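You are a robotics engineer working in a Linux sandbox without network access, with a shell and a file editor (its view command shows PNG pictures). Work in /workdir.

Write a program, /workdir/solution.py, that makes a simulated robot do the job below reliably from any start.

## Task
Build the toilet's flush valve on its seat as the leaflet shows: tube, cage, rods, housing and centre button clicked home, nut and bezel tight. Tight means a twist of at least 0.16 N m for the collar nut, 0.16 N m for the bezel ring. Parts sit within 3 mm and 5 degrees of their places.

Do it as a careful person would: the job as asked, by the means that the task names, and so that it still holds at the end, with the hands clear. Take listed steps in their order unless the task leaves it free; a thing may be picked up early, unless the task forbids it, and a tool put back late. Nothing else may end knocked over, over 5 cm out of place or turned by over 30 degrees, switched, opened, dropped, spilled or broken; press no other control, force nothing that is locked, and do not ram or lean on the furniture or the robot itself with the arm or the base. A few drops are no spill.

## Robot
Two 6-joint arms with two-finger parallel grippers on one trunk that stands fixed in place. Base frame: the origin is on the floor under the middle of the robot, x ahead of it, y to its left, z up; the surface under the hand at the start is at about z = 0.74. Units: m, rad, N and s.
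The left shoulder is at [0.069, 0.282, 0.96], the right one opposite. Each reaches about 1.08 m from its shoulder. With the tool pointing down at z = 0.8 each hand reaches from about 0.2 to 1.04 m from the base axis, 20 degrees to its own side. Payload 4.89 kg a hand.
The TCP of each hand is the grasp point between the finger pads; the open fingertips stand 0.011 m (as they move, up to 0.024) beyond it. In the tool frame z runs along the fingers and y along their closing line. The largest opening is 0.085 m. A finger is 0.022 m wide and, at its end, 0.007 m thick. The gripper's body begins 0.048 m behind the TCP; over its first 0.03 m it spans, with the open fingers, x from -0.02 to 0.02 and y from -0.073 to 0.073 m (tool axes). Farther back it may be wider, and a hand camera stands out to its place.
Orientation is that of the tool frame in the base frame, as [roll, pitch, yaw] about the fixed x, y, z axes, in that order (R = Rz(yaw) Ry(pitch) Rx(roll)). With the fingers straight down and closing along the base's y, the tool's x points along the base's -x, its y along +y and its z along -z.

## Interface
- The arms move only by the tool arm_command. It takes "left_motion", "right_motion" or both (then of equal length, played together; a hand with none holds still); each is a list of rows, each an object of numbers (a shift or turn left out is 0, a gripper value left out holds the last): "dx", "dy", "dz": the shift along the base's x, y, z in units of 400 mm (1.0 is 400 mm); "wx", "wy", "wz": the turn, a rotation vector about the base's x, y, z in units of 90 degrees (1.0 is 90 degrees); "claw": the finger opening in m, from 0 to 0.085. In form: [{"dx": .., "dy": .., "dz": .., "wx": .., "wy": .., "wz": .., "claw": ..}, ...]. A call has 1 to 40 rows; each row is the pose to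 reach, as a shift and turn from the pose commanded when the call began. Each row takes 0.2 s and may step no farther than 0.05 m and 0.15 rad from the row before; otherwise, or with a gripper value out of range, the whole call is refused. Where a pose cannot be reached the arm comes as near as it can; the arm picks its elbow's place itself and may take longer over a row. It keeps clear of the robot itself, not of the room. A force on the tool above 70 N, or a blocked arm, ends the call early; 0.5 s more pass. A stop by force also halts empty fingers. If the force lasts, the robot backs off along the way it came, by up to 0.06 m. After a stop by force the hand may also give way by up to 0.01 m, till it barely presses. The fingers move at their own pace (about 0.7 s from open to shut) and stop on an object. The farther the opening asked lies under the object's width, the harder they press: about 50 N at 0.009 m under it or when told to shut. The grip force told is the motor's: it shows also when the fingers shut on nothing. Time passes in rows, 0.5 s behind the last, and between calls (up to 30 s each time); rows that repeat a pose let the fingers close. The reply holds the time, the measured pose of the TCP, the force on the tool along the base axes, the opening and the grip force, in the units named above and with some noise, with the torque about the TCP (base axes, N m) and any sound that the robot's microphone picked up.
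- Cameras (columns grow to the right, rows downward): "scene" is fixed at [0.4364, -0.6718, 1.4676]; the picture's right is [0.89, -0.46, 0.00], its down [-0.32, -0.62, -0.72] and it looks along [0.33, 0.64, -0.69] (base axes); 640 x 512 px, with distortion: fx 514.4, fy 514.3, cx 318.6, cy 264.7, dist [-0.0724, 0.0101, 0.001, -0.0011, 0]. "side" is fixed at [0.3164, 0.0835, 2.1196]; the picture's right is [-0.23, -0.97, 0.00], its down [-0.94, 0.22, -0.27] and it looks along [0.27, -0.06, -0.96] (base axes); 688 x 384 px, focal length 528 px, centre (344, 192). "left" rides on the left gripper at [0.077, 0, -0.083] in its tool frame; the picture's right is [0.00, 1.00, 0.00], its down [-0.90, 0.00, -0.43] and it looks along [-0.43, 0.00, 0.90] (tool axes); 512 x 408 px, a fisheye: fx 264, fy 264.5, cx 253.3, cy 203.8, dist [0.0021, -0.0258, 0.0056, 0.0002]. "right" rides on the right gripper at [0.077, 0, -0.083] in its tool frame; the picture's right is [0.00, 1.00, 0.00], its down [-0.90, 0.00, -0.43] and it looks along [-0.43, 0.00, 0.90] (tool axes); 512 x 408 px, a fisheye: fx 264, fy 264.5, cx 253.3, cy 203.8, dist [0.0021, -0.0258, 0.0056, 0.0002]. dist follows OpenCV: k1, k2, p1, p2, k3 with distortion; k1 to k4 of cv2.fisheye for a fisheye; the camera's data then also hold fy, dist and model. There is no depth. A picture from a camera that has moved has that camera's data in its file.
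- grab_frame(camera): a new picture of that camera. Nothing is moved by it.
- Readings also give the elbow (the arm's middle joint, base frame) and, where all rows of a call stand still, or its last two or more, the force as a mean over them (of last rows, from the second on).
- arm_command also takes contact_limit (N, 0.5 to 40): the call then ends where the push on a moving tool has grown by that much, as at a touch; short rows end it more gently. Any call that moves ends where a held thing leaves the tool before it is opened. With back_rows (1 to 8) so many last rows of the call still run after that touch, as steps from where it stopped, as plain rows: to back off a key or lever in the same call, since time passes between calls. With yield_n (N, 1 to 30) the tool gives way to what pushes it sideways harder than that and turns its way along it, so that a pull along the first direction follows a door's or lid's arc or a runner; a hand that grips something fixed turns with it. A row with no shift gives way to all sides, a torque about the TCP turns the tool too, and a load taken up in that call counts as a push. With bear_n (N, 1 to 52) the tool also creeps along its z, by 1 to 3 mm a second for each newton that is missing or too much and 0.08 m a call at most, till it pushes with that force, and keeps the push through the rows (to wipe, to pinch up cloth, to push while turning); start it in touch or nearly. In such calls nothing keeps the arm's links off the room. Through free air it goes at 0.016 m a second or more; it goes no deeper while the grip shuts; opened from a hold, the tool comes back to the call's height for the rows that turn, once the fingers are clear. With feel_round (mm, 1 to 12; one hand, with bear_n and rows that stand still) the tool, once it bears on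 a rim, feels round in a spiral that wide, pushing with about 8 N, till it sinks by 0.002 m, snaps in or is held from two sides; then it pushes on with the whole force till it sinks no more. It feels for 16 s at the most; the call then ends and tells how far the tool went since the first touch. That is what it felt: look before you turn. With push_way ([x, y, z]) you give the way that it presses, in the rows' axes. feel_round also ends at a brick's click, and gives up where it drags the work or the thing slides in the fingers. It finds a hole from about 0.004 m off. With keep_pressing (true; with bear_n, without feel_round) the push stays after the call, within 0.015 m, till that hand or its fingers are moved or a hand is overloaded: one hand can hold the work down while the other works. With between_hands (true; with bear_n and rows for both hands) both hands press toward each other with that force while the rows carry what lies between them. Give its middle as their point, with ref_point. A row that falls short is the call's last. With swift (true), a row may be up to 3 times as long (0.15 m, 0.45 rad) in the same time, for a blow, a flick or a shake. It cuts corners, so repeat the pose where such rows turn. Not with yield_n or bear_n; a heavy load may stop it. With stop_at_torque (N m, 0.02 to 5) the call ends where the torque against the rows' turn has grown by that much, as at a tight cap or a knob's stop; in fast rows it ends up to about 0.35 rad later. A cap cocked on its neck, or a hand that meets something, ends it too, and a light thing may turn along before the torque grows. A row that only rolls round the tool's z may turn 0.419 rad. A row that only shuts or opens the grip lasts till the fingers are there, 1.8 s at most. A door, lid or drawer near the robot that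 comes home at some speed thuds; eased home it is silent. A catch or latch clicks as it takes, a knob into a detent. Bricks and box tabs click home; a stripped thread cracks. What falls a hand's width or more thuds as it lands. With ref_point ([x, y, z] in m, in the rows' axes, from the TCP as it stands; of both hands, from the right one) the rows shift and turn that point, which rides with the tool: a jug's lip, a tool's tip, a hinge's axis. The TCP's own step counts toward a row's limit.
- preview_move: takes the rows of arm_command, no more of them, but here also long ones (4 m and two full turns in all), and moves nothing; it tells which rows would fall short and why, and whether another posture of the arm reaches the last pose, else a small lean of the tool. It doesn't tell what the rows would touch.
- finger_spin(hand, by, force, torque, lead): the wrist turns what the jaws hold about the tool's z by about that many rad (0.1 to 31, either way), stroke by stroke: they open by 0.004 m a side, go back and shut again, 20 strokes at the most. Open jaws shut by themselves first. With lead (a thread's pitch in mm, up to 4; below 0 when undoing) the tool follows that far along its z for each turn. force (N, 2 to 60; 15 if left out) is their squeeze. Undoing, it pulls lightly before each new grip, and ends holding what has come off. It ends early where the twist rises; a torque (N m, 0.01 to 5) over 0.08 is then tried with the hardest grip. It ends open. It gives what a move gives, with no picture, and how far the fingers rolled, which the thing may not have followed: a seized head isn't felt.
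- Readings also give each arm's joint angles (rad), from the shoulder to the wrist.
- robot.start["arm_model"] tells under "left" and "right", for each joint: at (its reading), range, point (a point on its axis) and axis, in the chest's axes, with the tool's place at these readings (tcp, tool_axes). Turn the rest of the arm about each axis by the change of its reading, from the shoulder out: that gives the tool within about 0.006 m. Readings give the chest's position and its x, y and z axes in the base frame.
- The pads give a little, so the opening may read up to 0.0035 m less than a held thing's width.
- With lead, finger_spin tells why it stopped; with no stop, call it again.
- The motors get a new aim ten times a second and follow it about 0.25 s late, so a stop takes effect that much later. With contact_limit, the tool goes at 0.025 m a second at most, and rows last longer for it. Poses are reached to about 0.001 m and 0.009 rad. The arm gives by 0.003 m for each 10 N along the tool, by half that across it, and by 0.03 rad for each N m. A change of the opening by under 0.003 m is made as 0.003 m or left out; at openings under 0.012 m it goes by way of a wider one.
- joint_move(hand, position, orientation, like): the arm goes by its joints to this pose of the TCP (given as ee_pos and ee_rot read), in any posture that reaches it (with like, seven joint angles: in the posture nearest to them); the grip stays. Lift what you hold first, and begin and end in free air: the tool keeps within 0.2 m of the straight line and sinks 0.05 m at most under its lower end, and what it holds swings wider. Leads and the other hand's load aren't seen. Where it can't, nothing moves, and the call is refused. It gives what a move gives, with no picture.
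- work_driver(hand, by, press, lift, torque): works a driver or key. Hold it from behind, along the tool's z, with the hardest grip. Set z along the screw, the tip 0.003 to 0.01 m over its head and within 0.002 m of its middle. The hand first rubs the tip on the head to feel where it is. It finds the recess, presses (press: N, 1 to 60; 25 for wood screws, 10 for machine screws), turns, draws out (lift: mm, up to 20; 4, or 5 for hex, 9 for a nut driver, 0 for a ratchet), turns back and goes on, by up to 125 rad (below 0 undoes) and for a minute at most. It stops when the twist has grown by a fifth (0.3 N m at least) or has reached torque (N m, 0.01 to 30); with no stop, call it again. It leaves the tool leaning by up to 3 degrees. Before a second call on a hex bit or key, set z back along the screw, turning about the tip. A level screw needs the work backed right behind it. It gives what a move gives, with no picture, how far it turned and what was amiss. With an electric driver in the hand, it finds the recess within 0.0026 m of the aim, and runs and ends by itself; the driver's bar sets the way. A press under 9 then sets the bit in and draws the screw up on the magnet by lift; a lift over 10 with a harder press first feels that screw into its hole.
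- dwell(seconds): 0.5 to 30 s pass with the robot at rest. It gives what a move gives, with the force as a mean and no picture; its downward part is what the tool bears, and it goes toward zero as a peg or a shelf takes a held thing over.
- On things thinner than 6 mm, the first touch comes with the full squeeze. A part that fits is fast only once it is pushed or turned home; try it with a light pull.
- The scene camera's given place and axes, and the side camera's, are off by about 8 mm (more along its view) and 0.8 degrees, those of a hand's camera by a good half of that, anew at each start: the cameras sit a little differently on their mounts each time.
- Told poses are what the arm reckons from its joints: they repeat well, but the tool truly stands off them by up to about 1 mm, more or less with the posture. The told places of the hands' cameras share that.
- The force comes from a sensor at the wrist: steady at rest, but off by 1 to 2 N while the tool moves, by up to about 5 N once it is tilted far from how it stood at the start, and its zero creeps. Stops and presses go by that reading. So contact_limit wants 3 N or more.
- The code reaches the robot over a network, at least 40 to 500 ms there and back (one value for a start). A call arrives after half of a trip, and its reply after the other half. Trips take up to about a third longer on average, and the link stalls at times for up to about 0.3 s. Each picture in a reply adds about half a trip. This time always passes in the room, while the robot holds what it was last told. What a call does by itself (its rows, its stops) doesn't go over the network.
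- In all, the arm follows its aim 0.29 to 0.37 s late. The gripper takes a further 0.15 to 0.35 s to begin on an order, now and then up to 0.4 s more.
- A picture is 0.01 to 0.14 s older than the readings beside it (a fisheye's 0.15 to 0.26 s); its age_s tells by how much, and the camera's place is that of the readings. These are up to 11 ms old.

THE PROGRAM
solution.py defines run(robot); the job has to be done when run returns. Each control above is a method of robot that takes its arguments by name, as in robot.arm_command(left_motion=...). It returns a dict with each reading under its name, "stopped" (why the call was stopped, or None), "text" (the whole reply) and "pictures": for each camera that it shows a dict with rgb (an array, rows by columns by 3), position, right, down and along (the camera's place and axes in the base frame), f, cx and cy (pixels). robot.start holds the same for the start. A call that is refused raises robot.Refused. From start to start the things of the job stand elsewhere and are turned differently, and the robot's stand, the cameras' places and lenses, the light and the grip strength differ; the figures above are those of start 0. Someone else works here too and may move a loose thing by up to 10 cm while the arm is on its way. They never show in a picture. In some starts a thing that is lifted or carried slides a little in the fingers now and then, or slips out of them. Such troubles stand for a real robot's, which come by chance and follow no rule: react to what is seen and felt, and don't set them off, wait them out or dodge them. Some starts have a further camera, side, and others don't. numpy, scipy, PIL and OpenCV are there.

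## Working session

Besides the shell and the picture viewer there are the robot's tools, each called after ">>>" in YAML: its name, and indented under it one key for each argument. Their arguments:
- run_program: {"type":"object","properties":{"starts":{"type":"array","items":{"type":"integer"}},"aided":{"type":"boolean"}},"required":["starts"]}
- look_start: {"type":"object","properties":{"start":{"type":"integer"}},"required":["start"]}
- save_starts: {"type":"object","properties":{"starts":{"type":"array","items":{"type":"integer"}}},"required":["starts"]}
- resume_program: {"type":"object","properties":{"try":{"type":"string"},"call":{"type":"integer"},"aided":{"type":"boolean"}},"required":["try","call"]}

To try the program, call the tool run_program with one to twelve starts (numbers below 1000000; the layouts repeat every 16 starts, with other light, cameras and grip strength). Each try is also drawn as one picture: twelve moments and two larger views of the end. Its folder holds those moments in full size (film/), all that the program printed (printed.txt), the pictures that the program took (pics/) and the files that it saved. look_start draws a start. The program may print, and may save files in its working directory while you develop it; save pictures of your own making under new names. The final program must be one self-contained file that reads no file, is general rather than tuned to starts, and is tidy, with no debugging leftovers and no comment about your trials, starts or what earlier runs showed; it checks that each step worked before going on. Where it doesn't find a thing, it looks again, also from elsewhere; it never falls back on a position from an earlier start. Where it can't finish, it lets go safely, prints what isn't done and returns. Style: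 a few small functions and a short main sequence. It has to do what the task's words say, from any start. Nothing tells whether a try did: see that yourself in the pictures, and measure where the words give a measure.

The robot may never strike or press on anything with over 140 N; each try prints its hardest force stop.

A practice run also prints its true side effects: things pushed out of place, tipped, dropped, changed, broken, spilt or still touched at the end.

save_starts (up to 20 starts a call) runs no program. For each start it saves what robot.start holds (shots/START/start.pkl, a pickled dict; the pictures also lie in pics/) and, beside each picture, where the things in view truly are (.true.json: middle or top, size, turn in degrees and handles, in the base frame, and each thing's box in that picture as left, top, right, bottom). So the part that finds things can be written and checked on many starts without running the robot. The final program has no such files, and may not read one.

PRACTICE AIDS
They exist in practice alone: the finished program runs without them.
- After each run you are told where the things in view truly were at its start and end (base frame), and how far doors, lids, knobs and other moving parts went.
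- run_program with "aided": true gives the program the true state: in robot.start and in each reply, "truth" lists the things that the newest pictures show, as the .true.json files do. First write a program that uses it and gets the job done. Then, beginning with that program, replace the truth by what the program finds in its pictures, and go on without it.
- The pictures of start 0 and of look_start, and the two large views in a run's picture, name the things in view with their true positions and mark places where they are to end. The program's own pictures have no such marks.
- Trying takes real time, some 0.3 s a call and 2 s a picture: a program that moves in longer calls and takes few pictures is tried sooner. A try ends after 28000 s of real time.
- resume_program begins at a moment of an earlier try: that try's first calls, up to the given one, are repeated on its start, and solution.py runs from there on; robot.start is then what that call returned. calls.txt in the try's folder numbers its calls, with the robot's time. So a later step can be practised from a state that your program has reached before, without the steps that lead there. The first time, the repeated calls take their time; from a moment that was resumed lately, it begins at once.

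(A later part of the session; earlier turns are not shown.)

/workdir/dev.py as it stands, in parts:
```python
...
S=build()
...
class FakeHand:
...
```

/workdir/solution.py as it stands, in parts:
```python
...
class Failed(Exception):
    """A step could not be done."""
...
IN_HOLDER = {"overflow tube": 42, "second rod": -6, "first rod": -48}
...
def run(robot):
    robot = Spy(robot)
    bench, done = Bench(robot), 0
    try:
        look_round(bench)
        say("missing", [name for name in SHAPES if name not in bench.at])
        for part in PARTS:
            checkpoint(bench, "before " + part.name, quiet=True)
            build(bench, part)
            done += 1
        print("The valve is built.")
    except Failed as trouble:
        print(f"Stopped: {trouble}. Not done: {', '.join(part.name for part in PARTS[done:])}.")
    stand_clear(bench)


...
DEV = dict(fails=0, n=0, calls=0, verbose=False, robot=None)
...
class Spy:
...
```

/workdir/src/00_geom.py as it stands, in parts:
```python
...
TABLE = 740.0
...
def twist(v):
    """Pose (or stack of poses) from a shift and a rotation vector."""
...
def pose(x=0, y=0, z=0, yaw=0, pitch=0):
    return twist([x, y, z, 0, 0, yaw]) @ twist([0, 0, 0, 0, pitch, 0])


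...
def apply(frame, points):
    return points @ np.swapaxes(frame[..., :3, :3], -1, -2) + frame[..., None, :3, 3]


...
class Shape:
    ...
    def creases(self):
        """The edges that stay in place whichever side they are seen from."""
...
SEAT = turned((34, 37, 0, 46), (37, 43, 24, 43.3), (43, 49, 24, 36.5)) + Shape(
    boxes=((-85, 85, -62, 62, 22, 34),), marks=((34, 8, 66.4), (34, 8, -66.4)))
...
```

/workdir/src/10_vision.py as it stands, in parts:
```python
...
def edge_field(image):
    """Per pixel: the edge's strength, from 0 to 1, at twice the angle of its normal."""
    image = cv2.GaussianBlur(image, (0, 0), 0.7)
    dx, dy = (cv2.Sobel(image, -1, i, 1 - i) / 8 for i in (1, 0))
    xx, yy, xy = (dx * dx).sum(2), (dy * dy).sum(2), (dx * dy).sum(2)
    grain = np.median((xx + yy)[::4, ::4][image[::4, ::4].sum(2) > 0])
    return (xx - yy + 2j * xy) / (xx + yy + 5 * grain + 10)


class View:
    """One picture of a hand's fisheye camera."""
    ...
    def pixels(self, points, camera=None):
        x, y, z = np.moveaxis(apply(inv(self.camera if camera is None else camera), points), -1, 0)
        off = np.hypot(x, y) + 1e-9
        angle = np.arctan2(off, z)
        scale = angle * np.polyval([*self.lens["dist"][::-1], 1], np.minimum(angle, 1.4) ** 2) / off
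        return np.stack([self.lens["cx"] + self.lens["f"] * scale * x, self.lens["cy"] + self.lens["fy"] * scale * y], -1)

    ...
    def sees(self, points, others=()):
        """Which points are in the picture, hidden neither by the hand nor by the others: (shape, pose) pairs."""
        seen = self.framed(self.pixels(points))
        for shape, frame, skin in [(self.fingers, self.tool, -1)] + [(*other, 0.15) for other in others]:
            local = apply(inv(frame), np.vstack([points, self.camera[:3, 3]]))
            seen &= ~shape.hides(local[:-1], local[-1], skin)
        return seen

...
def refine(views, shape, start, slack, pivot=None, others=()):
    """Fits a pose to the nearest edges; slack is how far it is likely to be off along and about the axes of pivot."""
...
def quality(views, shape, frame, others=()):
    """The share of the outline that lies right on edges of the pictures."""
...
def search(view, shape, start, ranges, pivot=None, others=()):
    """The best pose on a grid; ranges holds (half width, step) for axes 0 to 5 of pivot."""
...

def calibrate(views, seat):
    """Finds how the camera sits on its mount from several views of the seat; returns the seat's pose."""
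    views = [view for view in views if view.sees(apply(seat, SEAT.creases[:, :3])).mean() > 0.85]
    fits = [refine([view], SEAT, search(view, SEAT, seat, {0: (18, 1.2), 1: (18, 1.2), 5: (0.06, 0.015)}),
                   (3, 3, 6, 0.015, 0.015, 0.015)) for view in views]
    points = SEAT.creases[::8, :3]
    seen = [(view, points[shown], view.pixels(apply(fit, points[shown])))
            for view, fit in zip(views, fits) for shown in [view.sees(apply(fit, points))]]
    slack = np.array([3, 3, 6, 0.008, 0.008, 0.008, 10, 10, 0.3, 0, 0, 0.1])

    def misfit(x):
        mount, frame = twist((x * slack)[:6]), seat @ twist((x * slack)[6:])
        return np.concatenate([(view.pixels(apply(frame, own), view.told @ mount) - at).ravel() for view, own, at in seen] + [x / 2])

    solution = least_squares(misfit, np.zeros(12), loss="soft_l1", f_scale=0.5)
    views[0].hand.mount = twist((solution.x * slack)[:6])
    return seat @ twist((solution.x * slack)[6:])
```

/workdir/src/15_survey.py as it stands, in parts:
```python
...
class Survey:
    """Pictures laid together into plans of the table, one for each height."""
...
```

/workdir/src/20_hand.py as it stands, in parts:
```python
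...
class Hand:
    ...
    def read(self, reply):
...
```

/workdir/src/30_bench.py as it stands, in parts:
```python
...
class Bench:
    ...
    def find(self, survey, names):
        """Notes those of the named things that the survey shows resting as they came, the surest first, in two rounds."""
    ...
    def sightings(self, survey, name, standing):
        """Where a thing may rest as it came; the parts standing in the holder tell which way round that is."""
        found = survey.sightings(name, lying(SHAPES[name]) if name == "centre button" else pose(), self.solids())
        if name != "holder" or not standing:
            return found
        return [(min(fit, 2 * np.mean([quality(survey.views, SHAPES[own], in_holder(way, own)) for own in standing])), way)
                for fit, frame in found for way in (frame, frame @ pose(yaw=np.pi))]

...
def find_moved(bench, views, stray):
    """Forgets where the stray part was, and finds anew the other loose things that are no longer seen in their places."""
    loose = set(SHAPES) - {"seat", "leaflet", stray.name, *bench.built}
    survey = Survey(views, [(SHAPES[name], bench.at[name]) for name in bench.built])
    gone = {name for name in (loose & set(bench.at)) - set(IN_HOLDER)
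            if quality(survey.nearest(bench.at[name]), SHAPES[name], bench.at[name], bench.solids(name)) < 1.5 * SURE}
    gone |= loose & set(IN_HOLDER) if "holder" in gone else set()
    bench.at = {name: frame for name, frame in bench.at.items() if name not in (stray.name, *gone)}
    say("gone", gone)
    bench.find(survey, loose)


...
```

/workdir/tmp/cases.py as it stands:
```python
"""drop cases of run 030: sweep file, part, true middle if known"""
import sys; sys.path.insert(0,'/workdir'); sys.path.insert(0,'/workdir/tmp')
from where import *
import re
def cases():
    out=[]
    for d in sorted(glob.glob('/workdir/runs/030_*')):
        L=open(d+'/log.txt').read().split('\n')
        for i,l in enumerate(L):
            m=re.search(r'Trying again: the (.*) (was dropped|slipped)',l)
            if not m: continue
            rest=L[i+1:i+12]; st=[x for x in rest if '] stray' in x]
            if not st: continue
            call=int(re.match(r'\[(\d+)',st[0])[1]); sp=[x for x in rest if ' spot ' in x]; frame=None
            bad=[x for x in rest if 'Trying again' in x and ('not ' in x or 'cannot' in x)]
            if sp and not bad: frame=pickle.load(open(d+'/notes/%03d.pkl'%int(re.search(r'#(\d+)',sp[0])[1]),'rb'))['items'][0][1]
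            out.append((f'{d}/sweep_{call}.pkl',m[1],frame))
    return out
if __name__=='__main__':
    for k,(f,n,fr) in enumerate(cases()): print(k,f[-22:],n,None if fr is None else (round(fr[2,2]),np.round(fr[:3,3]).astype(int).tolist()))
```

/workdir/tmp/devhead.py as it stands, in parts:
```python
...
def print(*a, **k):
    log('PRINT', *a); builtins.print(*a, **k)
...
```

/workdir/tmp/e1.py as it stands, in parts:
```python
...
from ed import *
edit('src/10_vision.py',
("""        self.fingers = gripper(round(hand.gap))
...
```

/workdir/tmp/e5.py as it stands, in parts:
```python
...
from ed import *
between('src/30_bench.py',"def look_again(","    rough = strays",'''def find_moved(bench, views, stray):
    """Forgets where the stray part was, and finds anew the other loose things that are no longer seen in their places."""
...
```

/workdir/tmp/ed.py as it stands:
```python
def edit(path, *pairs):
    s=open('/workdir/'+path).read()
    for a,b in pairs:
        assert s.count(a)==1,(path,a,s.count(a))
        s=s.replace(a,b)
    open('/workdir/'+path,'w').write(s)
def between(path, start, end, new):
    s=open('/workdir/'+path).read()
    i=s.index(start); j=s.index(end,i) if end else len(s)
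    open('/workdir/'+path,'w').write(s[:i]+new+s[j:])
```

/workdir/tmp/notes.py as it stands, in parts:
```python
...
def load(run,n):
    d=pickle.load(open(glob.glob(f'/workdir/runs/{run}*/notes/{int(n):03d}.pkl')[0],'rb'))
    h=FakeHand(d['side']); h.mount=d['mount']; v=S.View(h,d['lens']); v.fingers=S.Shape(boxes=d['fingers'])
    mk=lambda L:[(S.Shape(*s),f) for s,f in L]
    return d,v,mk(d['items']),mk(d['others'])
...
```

View /workdir/tmp/a.png

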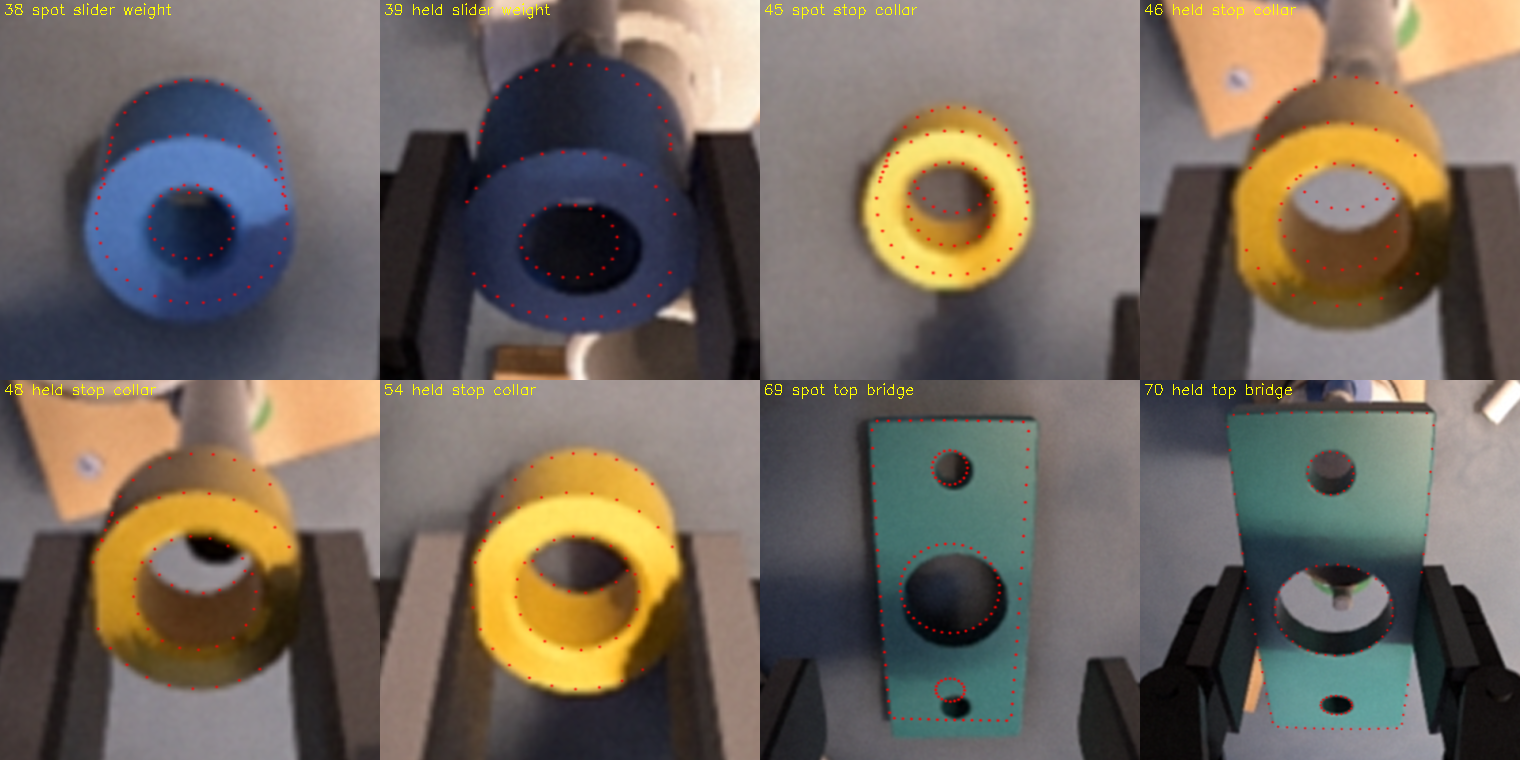

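```bash
cd /workdir && cat dev.py && python - <<'E'
import pickle,glob,numpy as np,os
from scipy.spatial.transform import Rotation as R
np.set_printoptions(suppress=True,precision=1,linewidth=200)
for d in sorted(glob.glob('runs/0[23]*_start*')):
    f=sorted(glob.glob(d+'/state_*.pkl'),key=lambda s:int(s.split('_')[-1][:-4]))
    if not f: continue
    try: st=pickle.load(open(f[0],'rb'))
    except Exception as e: continue
    if d[5:8] in('027','030','031'):
        print(d, *[np.r_[m[:3,3],1000*R.from_matrix(m[:3,:3]).as_rotvec()] for m in st['mounts']], st['at']['seat'][:3,3])
E
```

```text
"""offline helpers"""
import glob, pickle, json, time, types, sys
def build(parts=None):
    src=''.join(open(f).read() for f in sorted(glob.glob('/workdir/src/*.py')))
    m=types.ModuleType('sol'); sys.modules['sol']=m; exec(compile(src,'sol','exec'),m.__dict__); return m
S=build()
import numpy as np, cv2
class FakeHand:
    def __init__(s,side): s.side=side; s.mount=np.eye(4); s.gap=85
def overview(i):
    hands={s:FakeHand(s) for s in('left','right')}
    log=pickle.load(open(glob.glob(f'/workdir/runs/00[67]_start{i}/overview.pkl')[0],'rb'))
    return hands,[S.View(hands[s],p) for s,g,p in log]
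def truth(i):
    seen={}
    for f in glob.glob(f'/workdir/shots/{i}/pics/*.true.json'):
        for t in json.load(open(f))['things']: seen[(t['name'],tuple(t['centre']))]=t
    return list(seen.values())
def sheet(ims,n,f):
    ims=list(ims)
    while len(ims)%n: ims.append(np.zeros_like(ims[0]))
    cv2.imwrite(f,np.vstack([np.hstack(ims[i:i+n]) for i in range(0,len(ims),n)]))
def overlay(view,items,scale=2,crop=None,others=()):
    """items: (shape,pose); crop: half size in px round the first item"""
    im=cv2.resize(view.rgb.astype(np.uint8)[...,::-1],None,fx=scale,fy=scale,interpolation=cv2.INTER_CUBIC)
    c=None
    for k,(sh,fr) in enumerate(items):
        e=view.outline(sh,fr,[o for j,o in enumerate(items) if j!=k]+list(others))
        if len(e)==0: continue
        at=view.pixels(S.apply(fr,e[:,:3]))
        if c is None: c=(at.min(0)+at.max(0))/2
        for p in at: cv2.circle(im,tuple(int(v) for v in np.rint(((p+.5)*scale-.5)*16)),12,[(0,0,255),(255,0,255),(0,255,255),(255,255,0)][k%4],-1,cv2.LINE_AA,4)
    if crop:
        if c is None: c=np.array([256,204])
        im=cv2.getRectSubPix(im,(2*crop*scale,2*crop*scale),tuple(float(round(v)) for v in c*scale))
    return im
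_cal={}
def survey(i,run='0*'):
    """calibrated survey views of a collecting run"""
    f=sorted(glob.glob(f'/workdir/runs/{run}_start{i}/overview.pkl'))[-1]
    log=pickle.load(open(f,'rb'))
    hands={s:FakeHand(s) for s in('left','right')}
    V=[(t,S.View(hands[s],p)) for t,s,g,p in log]
    cf=f.replace('overview.pkl','cal.pkl')
    try: m,seat=pickle.load(open(cf,'rb'))
    except FileNotFoundError:
        seat0=max(S.Survey([V[0][1]]).sightings('seat',np.eye(4)),key=lambda e:e[0])[1]
        for s in hands: seat=S.calibrate([v for t,v in V if v.hand.side==s],seat0)
        m={s:hands[s].mount for s in hands}; pickle.dump((m,seat),open(cf,'wb'))
    for s in hands: hands[s].mount=m[s]
    return hands,seat,V
def truthd(i):
    return {t['name']:t for t in truth(i)}
def fake_bench(i):
    r=types.SimpleNamespace(start=pickle.load(open(f'/workdir/shots/{i}/start.pkl','rb')))
    return S.Bench(r)
SEATS={0:(720,-50),1:(570,100),2:(620,0),3:(670,100),4:(620,50),5:(620,-50),6:(670,100),7:(720,50),8:(520,50),9:(720,-50),10:(620,-100),11:(570,-50),12:(670,-100),13:(670,-50),14:(720,0),15:(570,0)}
def first_survey(run):
    """bench (with calibrated hands, as at the first checkpoint) and the wide views of a full dev run"""
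    d=glob.glob(f'/workdir/runs/{run}')[0]; start=int(d.split('start')[-1])
    st=pickle.load(open(min(glob.glob(d+'/state_*.pkl'),key=lambda f:int(f.split('_')[-1][:-4])),'rb'))
    b=fake_bench(start%16); hands={h.side:h for h in b.hands}
    for h,m in zip(b.hands,st['mounts']): h.mount=m
    fs=[f for f in sorted(glob.glob(d+'/pics/*.png')) if '/000_' not in f]
    n=sum('grab_frame' in l for l in open(d+'/calls.txt').read().split('\n')[:st['calls']]); views=[]
    for f in fs[1:n]:
        p=json.load(open(f[:-3]+'json')); p['rgb']=cv2.imread(f)[...,::-1].copy(); v=S.View(hands[f.split('_')[-1][:-4]],p)
        if v.tool[2,3]>S.TABLE+250 and v.tool[2,3]<S.TABLE+300: views.append(v)
    return b,st,views
runs/027_start16 [-4.3 -2.2  1.6 -0.6  2.   8. ] [ 4.7  5.  -2.4  1.   0.6 -7.1] [719.7 -49.6 740. ]
runs/027_start17 [ 6.   0.7 -8.1  1.   3.3 -3.7] [  7.4  -0.5 -10.2 -11.2   3.7  -1.1] [569.9 100.5 740. ]
runs/027_start18 [-3.3  3.1 -2.2 -0.5  0.8  2.3] [-1.7  2.4 -3.5 -2.5 -4.4 -0.2] [620.1   0.7 740. ]
runs/027_start19 [ 2.5  2.7 -8.1 -0.5  2.5 -1.1] [  6.6  -3.1  -1.  -13.3  -3.4  -1.2] [670.1  99.5 739.9]
runs/027_start20 [ 2.2  3.6 -2.2 -1.3  0.9  0.4] [ 0.7  1.6 -9.3  4.   4.4 -1.1] [620.   49.9 740. ]
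runs/027_start21 [-3.6  0.6  0.4 -2.4  7.2  9.2] [-2.9 -0.8 -5.3 -4.1 -3.4  6.2] [619.4 -49.7 740. ]
runs/027_start22 [-0.2 -1.  -9.3 -6.8  2.1 -7.6] [5.4 3.  2.8 4.2 0.5 1. ] [669.5 100.3 740. ]
runs/027_start23 [-2.8 -1.1 -4.9 -6.2 -2.5  2.1] [-4.7 -6.2  8.6 -8.2 -5.3 -0.3] [719.9  49.9 740. ]
runs/027_start26 [-0.  -0.9 -9.7 -5.  -7.9  2.6] [ 0.5 -0.4  2.  -4.1 -3.5 -4.8] [ 619.6 -100.6  740.1]
runs/027_start29 [ 4.3  0.6  1.7 -2.  14.4  0.3] [ 0.9 -1.3  9.6 -6.9  2.9 10.5] [669.9 -50.2 740. ]
runs/027_start30 [ 1.5  4.4  0.7  3.6  9.3 -3.5] [ 0.4 -1.6  4.2 -8.  -1.6  4.2] [719.7   0.3 740. ]
runs/027_start31 [ 0.5  3.5 -8.4 -3.9  2.7 -0.9] [ 2.6  0.7  7.   1.3 -0.2 -4.2] [570.3   0.2 740. ]
runs/030_start32 [ 1.5  1.5 -4.9 -0.7  7.3  8.6] [-2.6  1.1  4.9 -0.4  3.  -3.9] [720.4 -49.5 740. ]
runs/030_start33 [ 1.3  1.1 -1.2 -2.3  2.7 -2.8] [  0.1   0.5   5.4 -10.7  -8.2   1. ] [569.5 100.4 739.9]
runs/030_start34 [ -5.5  -0.4  -3.4 -10.    4.1  -0.2] [ 3.5 -3.2 -8.7 -8.   0.3 -1.3] [619.9   0.2 740.1]
runs/030_start35 [ 0.8 -4.1 -1.6  3.1 -0.1 -6. ] [ 3.5 -1.8  6.2 -5.4 -8.   2.1] [669.9 100.4 740.1]
runs/030_start36 [-3.4 -1.6 -2.2 -0.6  6.4 -1.3] [-0.1 -3.1 -8.6 -6.   0.1  2.1] [619.9  50.3 740. ]
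runs/030_start37 [-5.2  4.1  0.7 -3.5 -6.7 -3.7] [ 2.6 -1.7 -2.3 -2.4 -2.7 -4.4] [619.9 -50.1 739.9]
runs/030_start40 [ -1.4  -1.9 -12.    1.7   1.5   0.3] [-2.  -1.6 -7.3  0.4 -0.   1.1] [520.  50. 740.]
runs/030_start41 [ 0.2 -4.6 -4.3 10.4  2.6  2.9] [  2.4  -5.4 -14.   -6.1   1.1  -2.8] [720.1 -49.9 740.1]
runs/030_start42 [-1.8 -1.9 -6.  -2.2  0.2 -1.5] [ 0.9 -6.7 -1.8 -5.2 -8.2 -8.4] [620.1 -99.9 740.1]
runs/030_start43 [-1.5  1.6  3.1 -1.8  7.9  7.6] [ 1.9  1.2  4.1 -2.7 -3.3  0.4] [568.8 -50.3 740.1]
runs/030_start44 [ 1.6  1.   1.9 -1.1  6.8 -1.6] [ 0.3  1.3  0.6  1.4 -9.1 -2.5] [ 669.8 -100.8  740. ]
runs/030_start45 [ 2.2 -1.1 -8.  -3.4  7.2 -1.6] [  3.3  -2.5  -0.2  -3.4 -10.8   2.7] [669.6 -50.  740. ]
runs/031_start48 [-4.5  5.1  0.4 -3.9  3.   2.7] [ -4.    0.8 -11.   -2.4   1.7 -11.1] [720.2 -49.7 740. ]
runs/031_start49 [-0.2 -1.7 -4.2 -1.2 11.3  1.1] [-5.3  4.  -6.3 -4.7  3.9  0.6] [569.4  99.7 740. ]
runs/031_start50 [ 3.9 -3.8 -3.8 -3.1  3.  -0.7] [ 2.2 -3.7 -1.3 -1.1 -6.   0.4] [620.    0.4 740. ]
runs/031_start51 [ 3.3  0.9 -3.5 -7.3  2.2 10.1] [ 2.   0.7  8.3 -8.5  1.2  3.8] [669.7 100.1 740. ]
runs/031_start54 [-2.6  0.4 -3.8 -0.9  5.1 -4.8] [ 4.1 -1.2 -5.3  2.8 12.1  5.3] [670.9  99.8 740. ]
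runs/031_start55 [ 0.7 -1.1 -1.7 -8.2  6.7  0.6] [1.  4.4 0.8 7.6 3.2 0.5] [719.8  49.5 740.1]
runs/031_start56 [ 2.3 -3.9  7.1 -3.2  6.1 -0.1] [ 0.5 -3.  -2.6  5.4 -2.8 -0.2] [520.2  50.  740.1]
runs/031_start57 [ 3.3  5.3 -8.7 -1.4  4.7  3.7] [-3.3  0.6  0.6 -5.6  1.7 -1.9] [719.9 -49.4 740. ]
runs/031_start62 [-2.7  0.3 -3.1 -1.8  6.6  3.9] [-2.3 -1.1 -3.8  1.4  2.4  8.4] [720.6  -0.9 740. ]
runs/031_start63 [-0.4 -0.4  5.4 -1.6  7.4  8.4] [  5.7   4.4   9.7  -2.7 -15.7  -0.2] [571.    1.6 740. ]
```

```bash
cd /workdir && cat tmp/smoke.py && head -60 runs/031_start63/calls.txt | cut -c1-150 && ls runs/031_start63/pics | head -40
```

```text
import sys; sys.path.insert(0,'/workdir')
from dev import *
np.set_printoptions(suppress=True,precision=2,linewidth=200)
S.say=lambda *a:None
for run in sys.argv[1:]:
    b,st,views=first_survey(run); t0=time.time()
    d=glob.glob(f'/workdir/runs/{run}')[0]
    f=[f for f in sorted(glob.glob(d+'/pics/*.png')) if '/000_' not in f][0]
    p=json.load(open(f[:-3]+'json')); p['rgb']=cv2.imread(f)[...,::-1].copy()
    v=S.View(FakeHand('left'),p)
    fit,frame=max(S.Survey([v]).sightings('seat',S.pose()),key=lambda e:e[0],default=(0,None))
    at=st['at']
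    b.at={'seat':at['seat']}
    sv=S.Survey(views); b.at['leaflet']=sv.leaflet(at['seat'])
    for _ in range(2): b.find(sv,S.SHAPES)
    print(run,'seat %.2f'%fit,(frame-at['seat'])[:2,3],'missing',[n for n in at if n not in b.at],'differ',[n for n in at if n in b.at and np.linalg.norm((b.at[n]-at[n])[:3,3])>2],round(time.time()-t0),flush=True)
1 5.3 s arm_command
2 10.5 s arm_command
3 10.5 s grab_frame
4 17.9 s arm_command
5 17.9 s grab_frame
6 24.3 s arm_command
7 24.3 s grab_frame
8 30.7 s arm_command
9 30.7 s grab_frame
10 34.9 s arm_command
11 35.0 s grab_frame
12 43.8 s arm_command
13 48.5 s arm_command
14 48.6 s grab_frame
15 56.5 s arm_command
16 56.6 s grab_frame
17 59.9 s arm_command
18 60.0 s grab_frame
19 63.5 s arm_command
20 63.6 s grab_frame
21 67.9 s arm_command
22 68.0 s grab_frame
23 71.5 s arm_command
24 71.6 s grab_frame
25 75.0 s arm_command
26 75.0 s grab_frame
27 80.7 s arm_command
28 87.8 s arm_command
29 87.9 s grab_frame
30 94.2 s arm_command
31 94.3 s grab_frame
32 100.6 s arm_command
33 100.7 s grab_frame
34 109.5 s arm_command
35 112.0 s arm_command
36 112.0 s grab_frame
37 120.8 s arm_command
38 125.5 s arm_command
39 125.6 s grab_frame
40 133.5 s arm_command
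41 133.6 s grab_frame
42 136.9 s arm_command
43 137.0 s grab_frame
44 140.3 s arm_command
45 140.4 s grab_frame
46 144.7 s arm_command
47 144.8 s grab_frame
48 148.3 s arm_command
49 148.4 s grab_frame
50 151.7 s arm_command
51 151.8 s grab_frame
52 185.3 s arm_command
53 191.6 s arm_command
54 191.7 s grab_frame
55 196.9 s arm_command
56 199.1 s arm_command
57 201.6 s arm_command
58 207.7 s arm_command
59 207.8 s grab_frame
60 210.2 s arm_command
000_left.json
000_left.png
000_right.json
000_right.png
000_scene.json
000_scene.png
000_side.json
000_side.png
005_left.json
005_left.png
008_left.json
008_left.png
011_left.json
011_left.png
014_left.json
014_left.png
016_left.json
016_left.png
020_left.json
020_left.png
023_left.json
023_left.png
025_left.json
025_left.png
028_left.json
028_left.png
030_left.json
030_left.png
033_left.json
033_left.png
035_left.json
035_left.png
040_right.json
040_right.png
043_right.json
043_right.png
046_right.json
046_right.png
050_right.json
050_right.png
```

```bash
cd /workdir && cat > tmp/cal.py <<'E'
import sys; sys.path.insert(0,'/workdir')
from dev import *
from scipy.spatial.transform import Rotation as R
np.set_printoptions(suppress=True,precision=2,linewidth=200)
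S.say=lambda *a:None
def allviews(run):
    d=glob.glob(f'/workdir/runs/{run}')[0]
    st=pickle.load(open(min(glob.glob(d+'/state_*.pkl'),key=lambda f:int(f.split('_')[-1][:-4])),'rb'))
    hands={s:FakeHand(s) for s in('left','right')}
    fs=[f for f in sorted(glob.glob(d+'/pics/*.png')) if '/000_' not in f]
    n=sum('grab_frame' in l for l in open(d+'/calls.txt').read().split('\n')[:st['calls']]); views=[]
    for f in fs[:n]:
        p=json.load(open(f[:-3]+'json')); p['rgb']=cv2.imread(f)[...,::-1].copy(); views.append(S.View(hands[f.split('_')[-1][:-4]],p))
    return st,hands,views
def six(m): return np.r_[m[:3,3],1000*R.from_matrix(m[:3,:3]).as_rotvec()]
if __name__=='__main__':
  for run in sys.argv[1:]:
    st,hands,views=allviews(run)
    seat=max(S.Survey(views[:1]).sightings('seat',S.pose()),key=lambda e:e[0])[1]
    for s in hands:
        V=[v for v in views[1:] if v.hand.side==s]
        U=[v for v in V if v.sees(S.apply(seat,S.SEAT.creases[:,:3])).mean()>0.85]
        for v in U:
            a=S.search(v,S.SEAT,seat,{0:(18,1.2),1:(18,1.2),5:(0.06,0.015)}); f=S.refine([v],S.SEAT,a,(3,3,6,.015,.015,.015))
            print('  ',v.tool[:3,3],six(S.inv(seat)@a),six(S.inv(seat)@f),round(S.quality([v],S.SEAT,f),2))
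        for k in range(3):
            seat=S.calibrate(V,seat)
            print(run,s,six(hands[s].mount),seat[:3,3],np.array([S.quality([v],S.SEAT,seat) for v in U]))
E
python tmp/cal.py 031_start63 031_start62
```

```text
   [567.71  -3.55 895.5 ] [ 3.6 -1.2  0.   0.   0.   0. ] [ 4.93 -0.38  4.95  0.04  3.26  0.93] 0.67
   [568.33  -2.79 894.91] [ 2.4 -1.2  0.   0.   0.   0. ] [ 1.5   0.23  5.1  -3.59  5.39 -0.24] 0.66
   [568.27  -2.76 895.33] [ 2.4 -3.6  0.   0.   0.   0. ] [  0.68  -3.09   4.96 -10.09  -2.63  -0.19] 0.63
   [567.89  -3.07 939.61] [ 3.6 -3.6  0.   0.   0.   0. ] [  2.76  -4.74   4.09  -7.17 -13.26  -0.32] 0.65
   [567.96  -3.49 939.66] [ 4.8 -2.4  0.   0.   0.   0. ] [ 5.47 -2.84  3.9   3.03  1.01  2.51] 0.62
   [ 488.84  126.99 1000.46] [-2.4 -3.6  0.   0.   0.  15. ] [ 0.55 -0.49  5.96 -6.91  5.44  3.39] 0.65
   [ 617.69  126.81 1000.17] [-3.6 -0.   0.   0.   0.   0. ] [-0.98 -0.15  4.24 -3.9   9.54 -1.46] 0.68
   [ 488.13  376.98 1000.21] [-9.6 -4.8  0.   0.   0.   0. ] [ -4.75  -3.66   4.53 -11.01  18.03  -0.73] 0.6
031_start63 left [-0.43 -0.43  5.42 -1.56  7.38  8.38] [570.    -0.12 740.01] [0.66 0.64 0.61 0.63 0.6  0.65 0.65 0.62]
031_start63 left [-0.45 -0.47  5.43 -1.71  7.45  8.33] [569.99  -0.12 740.02] [0.67 0.64 0.61 0.64 0.6  0.64 0.64 0.62]
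031_start63 left [-0.46 -0.46  5.41 -1.68  7.49  8.32] [569.99  -0.12 740.03] [0.67 0.64 0.61 0.64 0.6  0.64 0.64 0.62]
   [568.24  -3.61 895.01] [  9.6   3.6   0.    0.    0.  -60. ] [ 10.29   3.71   2.9    0.66  -4.64 -58.8 ] 0.24
   [567.88  -3.22 894.78] [1.2 6.  0.  0.  0.  0. ] [  1.38   7.57   6.48  -7.98 -33.98   3.61] 0.35
   [568.15  -2.65 895.08] [ 1.2 -7.2  0.   0.   0.  30. ] [ 0.97 -7.26  2.61 -0.04 -7.54  9.99] 0.25
   [568.29  -3.39 940.  ] [  4.8  -3.6   0.    0.    0.  -30. ] [  4.42  -3.45   0.71  -4.5   26.06 -28.64] 0.28
   [568.12  -2.63 940.18] [-1.2 -9.6  0.   0.   0.  15. ] [ -1.84 -10.08   7.66   1.85  23.26  -5.12] 0.38
   [ 489.81 -130.16  999.31] [ 3.6  3.6  0.   0.   0.  30. ] [-2.64 11.09 14.66  1.32  2.25  7.25] 0.69
   [ 620.41 -130.45 1000.5 ] [ 4.8 12.   0.   0.   0.   0. ] [-2.39 11.67 14.35 -0.45 -0.95  3.4 ] 0.72
   [ 490.27 -380.   1000.07] [15.6  6.   0.   0.   0.  15. ] [  6.77   7.91   7.96  -8.95 -12.34  12.63] 0.62
031_start63 right [  5.64   4.38   9.74  -2.68 -15.52  -0.1 ] [571.03   1.57 740.03] [0.23 0.22 0.16 0.25 0.31 0.48 0.31 0.61]
031_start63 right [ 2.74  2.88 18.23 -0.94  2.05  3.  ] [569.72   1.07 740.02] [0.47 0.56 0.58 0.65 0.59 0.67 0.68 0.63]
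031_start63 right [ 2.69  1.75 19.39 -4.32  3.13  2.85] [569.73   0.71 740.02] [0.63 0.71 0.63 0.64 0.59 0.69 0.7  0.65]
   [719.03   1.1  895.07] [-0.  -1.2  0.   0.   0.   0. ] [-1.12 -1.51 -2.87  1.78  1.51  0.8 ] 0.68
   [719.19   0.85 895.08] [1.2 0.  0.  0.  0.  0. ] [ 0.59 -0.86 -2.75  2.06  5.47 -0.57] 0.65
   [719.4    0.77 894.67] [-0.   1.2  0.   0.   0.   0. ] [ 0.43  0.48 -3.3  -6.59  0.21 -0.32] 0.62
   [719.39   0.8  940.23] [-0.   1.2  0.   0.   0.  15. ] [-0.4   0.86 -3.72 -5.43 -2.88 -1.05] 0.64
   [719.51   0.8  940.28] [-1.2  0.   0.   0.   0.   0. ] [-1.53  0.09 -3.78 -1.5   7.97  2.38] 0.63
   [639.71 130.71 999.32] [ 1.2  0.   0.   0.   0.  30. ] [ 0.27 -0.53 -1.64  3.97 -2.72  7.48] 0.61
   [ 769.72  130.92 1000.23] [  0.   -1.2   0.    0.    0.  -15. ] [-0.89 -0.98 -3.52  1.29  4.37 -3.07] 0.67
   [ 639.29  380.51 1000.1 ] [-0.  -1.2  0.   0.   0.   0. ] [ 0.72 -0.59  0.52  2.34  4.75 -0.86] 0.58
031_start62 left [-2.69  0.27 -3.07 -1.84  6.61  3.86] [719.74   0.38 740.02] [0.67 0.65 0.61 0.61 0.59 0.61 0.65 0.57]
031_start62 left [-2.73  0.28 -3.13 -1.89  6.72  3.92] [719.74   0.38 740.03] [0.67 0.64 0.61 0.61 0.59 0.61 0.65 0.57]
031_start62 left [-2.73  0.26 -3.14 -1.97  6.75  3.9 ] [719.74   0.38 740.05] [0.67 0.64 0.61 0.61 0.59 0.61 0.65 0.57]
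   [719.54  -0.28 895.08] [-3.6 -2.4  0.   0.   0.  15. ] [-4.23 -2.56 -2.82  3.24  5.58  4.88] 0.74
   [719.3    0.89 895.21] [ 0.  -2.4  0.   0.   0.  -0. ] [ 0.08 -3.73 -2.74 -2.07  9.14  2.31] 0.72
   [719.33   0.95 894.76] [ 1.2  1.2  0.   0.   0.  15. ] [ 1.7   0.38 -3.   -7.88  0.61  4.06] 0.66
   [719.56   0.38 940.03] [-3.6  0.   0.   0.   0.  -0. ] [-4.78 -0.   -3.49  1.06  3.84  3.97] 0.7
   [719.16   1.09 940.26] [-1.2  2.4  0.   0.   0.  -0. ] [-0.8   2.42 -3.9  -1.65 -4.09  3.73] 0.67
   [ 639.96 -129.38  999.65] [-1.2 -2.4  0.   0.   0.  15. ] [-0.3  -3.02 -3.41  0.41  8.8   4.15] 0.7
   [ 769.56 -129.6   999.65] [-2.4 -3.6  0.   0.   0.  -0. ] [-0.47 -2.99 -4.66 -1.4   7.63  4.88] 0.72
   [ 639.76 -379.56 1000.77] [-4.8  1.2  0.   0.   0.  -0. ] [-2.59 -0.12 -2.68  4.08 12.62  3.68] 0.66
031_start62 right [-2.28 -1.05 -3.81  1.4   2.41  8.39] [720.56  -0.88 740.03] [0.73 0.71 0.65 0.68 0.64 0.69 0.71 0.66]
031_start62 right [-2.21 -1.14 -3.8   1.06  2.14  8.19] [720.56  -0.88 740.02] [0.73 0.71 0.65 0.68 0.64 0.69 0.71 0.65]
031_start62 right [-2.2  -1.14 -3.8   1.06  2.12  8.18] [720.56  -0.88 740.01] [0.73 0.71 0.65 0.68 0.64 0.69 0.71 0.65]
```

```bash
cd /workdir && rm -rf src_v4 && cp -r src src_v4 && python - <<'E'
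import sys; sys.path.insert(0,'tmp')
from ed import *
between('src/10_vision.py','def calibrate(views, seat):',None,'''def adjust_mount(views, fits, seat):
    """Sets the camera's mount so that its views agree on one pose of the seat, which it returns."""
    points = SEAT.creases[::8, :3]
    seen = [(view, points[shown], view.pixels(apply(fit, points[shown])))
            for view, fit in zip(views, fits) for shown in [view.sees(apply(fit, points))]]
    slack = np.array([3, 3, 6, 0.008, 0.008, 0.008, 10, 10, 0.3, 0, 0, 0.1])

    def misfit(x):
        mount, frame = twist((x * slack)[:6]), seat @ twist((x * slack)[6:])
        return np.concatenate([(view.pixels(apply(frame, own), view.told @ mount) - at).ravel() for view, own, at in seen] + [x / 2])

    solution = least_squares(misfit, np.zeros(12), loss="soft_l1", f_scale=0.5)
    views[0].hand.mount = twist((solution.x * slack)[:6])
    return pose(z=TABLE - seat[2, 3]) @ seat @ twist((solution.x * slack)[6:])


def calibrate(views, seat):
    """Finds how the camera sits on its mount from several views of the seat; returns the seat's pose."""
    views = [view for view in views if view.sees(apply(seat, SEAT.creases[:, :3])).mean() > 0.85]
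    wide = {0: (21, 1.5), 1: (21, 1.5), 2: (20, 10), 5: (0.04, 0.02)}
    for ranges in (wide, {0: (6, 1), 1: (6, 1), 2: (6, 3)}, {}) * 2:
        fits = [refine([view], SEAT, search(view, SEAT, seat, ranges), (3, 3, 6, 0.015, 0.015, 0.015)) for view in views]
        seat = adjust_mount(views, fits, seat)
        if not ranges and quality(views, SEAT, seat) > 0.45:
            break
    return seat
''')
edit('src/10_vision.py',("grain = np.median((xx + yy)[::4, ::4][image[::4, ::4].sum(2) > 0])","lit = (xx + yy)[::4, ::4][image[::4, ::4].sum(2) > 0]\n    grain = np.median(lit) if len(lit) else 0"))
E
cat > tmp/cal2.py <<'E'
import sys; sys.path.insert(0,'/workdir'); sys.path.insert(0,'/workdir/tmp')
from cal import *
scale=float(sys.argv[1]); rng=np.random.default_rng(int(sys.argv[2]))
for run in sys.argv[3:]:
    st,hands,views=allviews(run); t0=time.process_time()
    true={}
    for s,m in zip(hands,st['mounts']):
        e=S.twist(rng.normal(size=6)*(3,3,6,.006,.006,.006)*scale) if scale else m
        if scale and run!='031_start63':
            e[2,3]=rng.choice([-1,1])*rng.uniform(4,8)*scale
            for v in views:
                if v.hand.side==s: v.told=v.told@m@S.inv(e)
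        true[s]=e
    fit,seat=max(S.Survey(views[:1]).sightings('seat',S.pose()),key=lambda e:e[0],default=(0,None))
    out=f"{run} first {fit:.2f} {(seat-st['at']['seat'])[:2,3] if fit else ''}"
    if fit<0.33: seat=S.pose(*rng.normal(size=2)*8)@st['at']['seat']
    for s in hands:
        V=[v for v in views[1:] if v.hand.side==s]
        seat=S.calibrate(V,seat)
        U=[v for v in V if v.sees(S.apply(seat,S.SEAT.creases[:,:3])).mean()>0.85]
        out+=f"\n    {s} {six(true[s])} err {six(S.inv(true[s])@hands[s].mount)} seat {(seat-st['at']['seat'])[:3,3]} q {S.quality(U,S.SEAT,seat):.2f}"
    print(out,round(time.process_time()-t0),flush=True)
E
(python tmp/cal2.py 0 0 031_start63 031_start62 027_start17 030_start43 > tmp/o1.txt 2>&1 &) ; python tmp/cal2.py 3 1 031_start48 031_start49 031_start50 031_start51 031_start54 031_start55; cat tmp/o1.txt
```

```text
031_start48 first 0.32 [-13.18  -8.26]
    left [  3.11   7.39 -16.91 -23.46  16.3    8.03] err [-0.03 -0.   -0.03 -0.03  0.08  0.06] seat [ 0.45 -0.8   0.01] q 0.70
    right [  3.28   2.65  15.64   9.84 -13.26  -2.93] err [ 0.02  0.1  -0.31  0.09 -0.25 -0.16] seat [0.   0.04 0.01] q 0.69 17
031_start49 first 0.40 [15.05  1.15]
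    left [ -2.63  -7.04 -23.54   0.15  -4.96  23.29] err [-0.05  0.    0.01  0.09  0.17  0.  ] seat [ 0.2   0.1  -0.06] q 0.69
    right [-17.    -1.57  19.48   3.85   3.91  38.12] err [ 0.1   0.07 -0.25 -0.13 -0.45 -0.26] seat [-0.03 -0.    0.09] q 0.71 17
031_start50 first 0.23 [-8.32 13.79]
    left [ -3.4   18.38 -19.7   11.94  -9.25 -29.67] err [-0.01 -0.08  0.01 -0.25  0.04  0.09] seat [ 0.12 -0.11 -0.03] q 0.68
    right [-11.05  -6.15 -21.04 -17.01  -1.77   1.72] err [ 0.01 -0.    0.03  0.06 -0.03  0.06] seat [-0.    0.   -0.03] q 0.66 16
031_start51 first 0.36 [ 8.44 -8.19]
    left [  8.02   2.89 -22.34  13.17  -9.03  15.82] err [-0.02 -0.07  0.03 -0.16  0.09  0.06] seat [ 0.21 -0.33 -0.01] q 0.68
    right [ -0.18 -11.24  22.03   0.97   4.91 -17.68] err [ 0.05 -0.08 -0.09 -0.51 -0.26  0.43] seat [-0.   -0.01  0.07] q 0.67 14
031_start54 first 0.41 [13.18  9.36]
    left [  1.8   -4.2  -22.74  13.67 -29.68   4.58] err [-0.02  0.04 -0.1   0.02  0.06  0.01] seat [-1.11  0.65  0.02] q 0.66
    right [ -7.3    6.77 -22.63  16.13  -6.21 -26.67] err [-0.05 -0.07  0.08 -0.1   0.17 -0.11] seat [-0.01 -0.   -0.08] q 0.66 15
031_start55 first 0.64 [-20.26  11.48]
    left [ -4.01   6.98  13.97 -29.36 -21.51  15.91] err [-0.01  0.05 -0.06  0.17  0.06 -0.26] seat [ 0.19 -0.4  -0.01] q 0.69
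    right [-0.01  4.01 15.15 15.77  4.62 -1.71] err [ 0.03 -0.01  0.   -0.05 -0.11 -0.07] seat [ 0.   -0.   -0.03] q 0.69 15
031_start63 first 0.60 [-2.84 -4.62]
    left [-0.43 -0.43  5.42 -1.56  7.38  8.38] err [-0.03 -0.01 -0.   -0.01  0.11 -0.16] seat [-1.03 -1.68 -0.01] q 0.64
    right [  5.67   4.39   9.69  -2.71 -15.66  -0.22] err [-2.82 -2.67  9.76 -1.56 18.74  3.18] seat [-1.3  -0.86 -0.02] q 0.66 16
031_start62 first 0.58 [-1.15  1.7 ]
    left [-2.69  0.27 -3.07 -1.84  6.61  3.86] err [-0.03 -0.01 -0.06 -0.09  0.09  0.08] seat [-0.83  1.26  0.01] q 0.63
    right [-2.27 -1.06 -3.78  1.44  2.41  8.41] err [-0.01  0.02  0.02  0.11 -0.    0.04] seat [ 0.   -0.   -0.02] q 0.68 16
027_start17 first 0.51 [ 2.27 -6.8 ]
    left [ 6.03  0.68 -8.08  0.95  3.34 -3.72] err [ 0.01 -0.02 -0.1  -0.2  -0.08  0.36] seat [-0.53 -0.62 -0.04] q 0.63
    right [  7.44  -0.48 -10.18 -11.15   3.74  -1.06] err [ 0.65  0.94 -0.98  2.42 -2.36 -0.97] seat [-0.15 -0.01 -0.06] q 0.69 16
030_start43 first 0.69 [-2.52 -3.42]
    left [-1.5   1.58  3.13 -1.85  7.92  7.65] err [-0.02 -0.   -0.04 -0.1   0.08  0.03] seat [ 0.28 -0.77 -0.09] q 0.68
    right [ 1.95  1.19  4.09 -2.69 -3.3   0.4 ] err [ 0.01 -0.02 -0.03 -0.12 -0.02 -0.03] seat [ 0.    0.   -0.05] q 0.70 14
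```

```bash
cd /workdir && grep -H "gone" runs/03[01]_*/log.txt | grep -v "set()" | cut -c1-140 | awk -F: '{print $1, $2}' | sed 's/runs.//; s/.log.txt//' | head -40; cat tmp/ev2.py
R=$(ls -d runs/027_* runs/030_* runs/031_* | sed 's/runs.//'); A=$(echo $R | cut -d' ' -f1-17); B=$(echo $R | cut -d' ' -f18-40)
(python tmp/cal2.py 0 0 $A > tmp/o1.txt 2>&1 &) ; python tmp/cal2.py 0 0 $B > tmp/o2.txt 2>&1; sleep 20; cat tmp/o1.txt tmp/o2.txt | python -c "
import sys,re
run=None
for l in sys.stdin:
    if 'first' in l: run=l.split()[0]; print(); print(run,l.split()[2],end=' '); continue
    m=re.search(r'err \[(.*?)\].* q (\S+)',l)
    if m: e=[float(x) for x in m[1].split()]; print('| %.1f %.1f q %s'%(max(map(abs,e[:3])),max(map(abs,e[3:])),m[2]),end=' ')
    else: print(l)
"
```

```text
031_start63 [124] gone {'ring button'}
031_start63 [250] gone {'ring button', 'bezel ring'}
031_start63 [325] gone {'centre button', 'ring button'}
031_start63 [373] gone {'centre button', 'ring button'}
031_start63 [423] gone {'ring button'}
031_start63 [542] gone {'ring button'}
031_start63 [620] gone {'ring button'}
import sys; sys.path.insert(0,'/workdir'); sys.path.insert(0,'/workdir/tmp')
from cases import *
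C=cases()
for k in map(int,sys.argv[1:]):
    f,n,fr=C[k]; b,views=load_sweep(f); part=S.PART[n]; t=time.time(); old=dict(b.at); G=[]
    S.say=lambda *a:G.append(a[1])
    S.find_moved(b,views,part)
    print(k,n,'gone',G[0] or '','lost',[x for x in old if x not in b.at and x!=n],'moved',[(x,round(np.linalg.norm((b.at[x]-old[x])[:3,3]))) for x in b.at if x in old and np.linalg.norm((b.at[x]-old[x])[:3,3])>1.5],round(time.time()-t),flush=True)

027_start16 0.64 | 0.0 0.0 q 0.64 | 0.0 0.1 q 0.67 
027_start17 0.51 | 0.1 0.4 q 0.63 | 1.0 2.4 q 0.69 
027_start18 0.60 | 0.0 0.1 q 0.67 | 0.1 0.1 q 0.67 
027_start19 0.47 | 0.1 0.3 q 0.68 | 0.1 0.2 q 0.67 
027_start20 0.58 | 0.1 0.2 q 0.67 | 0.0 0.5 q 0.63 
027_start21 0.70 | 0.0 0.1 q 0.69 | 0.0 0.1 q 0.69 
027_start22 0.45 | 0.1 0.4 q 0.64 | 0.0 0.1 q 0.63 
027_start23 0.55 | 0.0 0.3 q 0.66 | 0.7 2.3 q 0.69 
027_start26 0.43 | 2.6 5.3 q 0.65 | 0.0 0.1 q 0.68 
027_start29 0.71 | 0.1 0.2 q 0.67 | 0.2 0.7 q 0.68 
027_start30 0.65 | 0.1 0.2 q 0.65 | 0.0 0.2 q 0.64 
027_start31 0.47 | 0.1 0.3 q 0.67 | 0.1 0.1 q 0.66 
030_start32 0.65 | 0.0 0.1 q 0.69 | 0.0 0.1 q 0.69 
030_start33 0.65 | 0.0 0.0 q 0.70 | 0.1 0.3 q 0.68 
030_start34 0.61 | 0.1 0.3 q 0.68 | 0.1 0.3 q 0.68 
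030_start35 0.70 | 0.0 0.1 q 0.70 | 0.0 0.2 q 0.69 
030_start36 0.57 | 0.1 0.2 q 0.62 | 0.0 0.1 q 0.67 
030_start37 0.62 | 0.1 0.1 q 0.68 | 0.1 0.1 q 0.68 
030_start40 0.48 | 0.1 0.2 q 0.69 | 0.1 0.2 q 0.69 
030_start41 0.70 | 0.1 0.4 q 0.69 | 2.1 4.9 q 0.68 
030_start42 0.56 | 0.0 0.0 q 0.68 | 0.1 0.2 q 0.68 
030_start43 0.69 | 0.0 0.1 q 0.68 | 0.0 0.1 q 0.70 
030_start44 0.69 | 0.0 0.2 q 0.67 | 0.0 0.1 q 0.65 
030_start45 0.50 | 0.0 0.1 q 0.67 | 0.1 0.1 q 0.69 
031_start48 0.66 | 0.1 0.1 q 0.70 | 0.3 0.4 q 0.69 
031_start49 0.60 | 0.1 0.2 q 0.69 | 0.2 0.4 q 0.71 
031_start50 0.60 | 0.0 0.1 q 0.68 | 0.0 0.0 q 0.66 
031_start51 0.57 | 0.0 0.1 q 0.68 | 0.0 0.1 q 0.67 
031_start54 0.61 | 0.1 0.1 q 0.66 | 0.1 0.1 q 0.67 
031_start55 0.67 | 0.1 0.1 q 0.69 | 0.0 0.2 q 0.69 
031_start56 0.52 | 0.2 0.5 q 0.67 | 0.0 0.1 q 0.68 
031_start57 0.44 | 0.5 1.2 q 0.65 | 0.1 0.1 q 0.68 
031_start62 0.58 | 0.1 0.1 q 0.63 | 0.0 0.1 q 0.68 
031_start63 0.60 | 0.0 0.2 q 0.64 | 9.8 18.7 q 0.66 
```

```bash
cd /workdir && python - <<'E'
import sys; sys.path.insert(0,'tmp')
from ed import *
edit('src/10_vision.py',
("    return pose(z=TABLE - seat[2, 3]) @ seat @ twist((solution.x * slack)[6:])","    return seat @ twist((solution.x * slack)[6:])"),
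("""        if not ranges and quality(views, SEAT, seat) > 0.45:
            break
    return seat
""","""        if not ranges and quality(views, SEAT, seat) > 0.45:
            return seat
    raise Failed("a hand's camera could not be calibrated on the seat")
"""))
edit('src/30_bench.py',
("""    bench.find(survey, loose)
""","""    bench.find(survey, loose | {stray.name} - set(IN_HOLDER))
    bench.at.pop(stray.name, None)
"""))
E
cat > tmp/mkfinal.py <<'E'
import glob,re,ast,builtins
src=''.join(open(f).read() for f in sorted(glob.glob('/workdir/src/*.py')))
src=re.sub(r'def check\(bench, hand, part\):\n(    .*\n)+\n\n','',src)
src=re.sub(r'(?m)^ *(say|note|checkpoint|brief|dump|dev_drop|check)\(.*\n','',src)
src=re.sub(r'(?m)^ *(if )?DEV\[.*\n','',src)
src=src.replace('    robot = Spy(robot)\n','')
open('/workdir/solution.py','w').write(src)
tree=ast.parse(src)
defined={n.name for n in ast.walk(tree) if isinstance(n,(ast.FunctionDef,ast.ClassDef))}|{n.id for n in ast.walk(tree) if isinstance(n,ast.Name) and isinstance(n.ctx,ast.Store)}|{a.arg for a in ast.walk(tree) if isinstance(a,ast.arg)}|{(a.asname or a.name) for a in ast.walk(tree) if isinstance(a,ast.alias)}|{h.name for h in ast.walk(tree) if isinstance(h,ast.ExceptHandler)}
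used={n.id for n in ast.walk(tree) if isinstance(n,ast.Name) and isinstance(n.ctx,ast.Load)}
attrs={n.attr for n in ast.walk(tree) if isinstance(n,ast.Attribute) and isinstance(n.ctx,ast.Load)}
print('undefined',used-defined-set(dir(builtins)))
print('unused',defined-used-attrs-{None})
for f in ast.walk(tree):
    if isinstance(f,ast.FunctionDef):
        st={n.id for n in ast.walk(f) if isinstance(n,ast.Name) and isinstance(n.ctx,ast.Store)}|{a.arg for a in f.args.args}
        ld={n.id for n in ast.walk(f) if isinstance(n,ast.Name) and isinstance(n.ctx,ast.Load)}
        if st-ld-{'_','self'}: print('  unused in',f.name,st-ld-{'_','self'})
print(len(src.split('\n')),'lines; longest',max(map(len,src.split('\n'))), 'over 130:',sum(len(l)>130 for l in src.split('\n')))
E
python tmp/mkfinal.py && python -c "import solution" && grep -n -i -E "dev|debug|trial|start [0-9]|open\(" solution.py; python tmp/ev2.py 0 1 2 3 4 5
```

```text
undefined set()
unused {'shifted', '__init__', 'run', '__add__', '_'}
1485 lines; longest 138 over 130: 7
0 ring float gone  lost [] moved [] 2
1 second rod gone  lost [] moved [] 0
2 small float gone  lost [] moved [] 2
3 small float gone  lost [] moved [] 1
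4 small float gone  lost [] moved [] 1
5 button housing gone  lost [] moved [] 1
```

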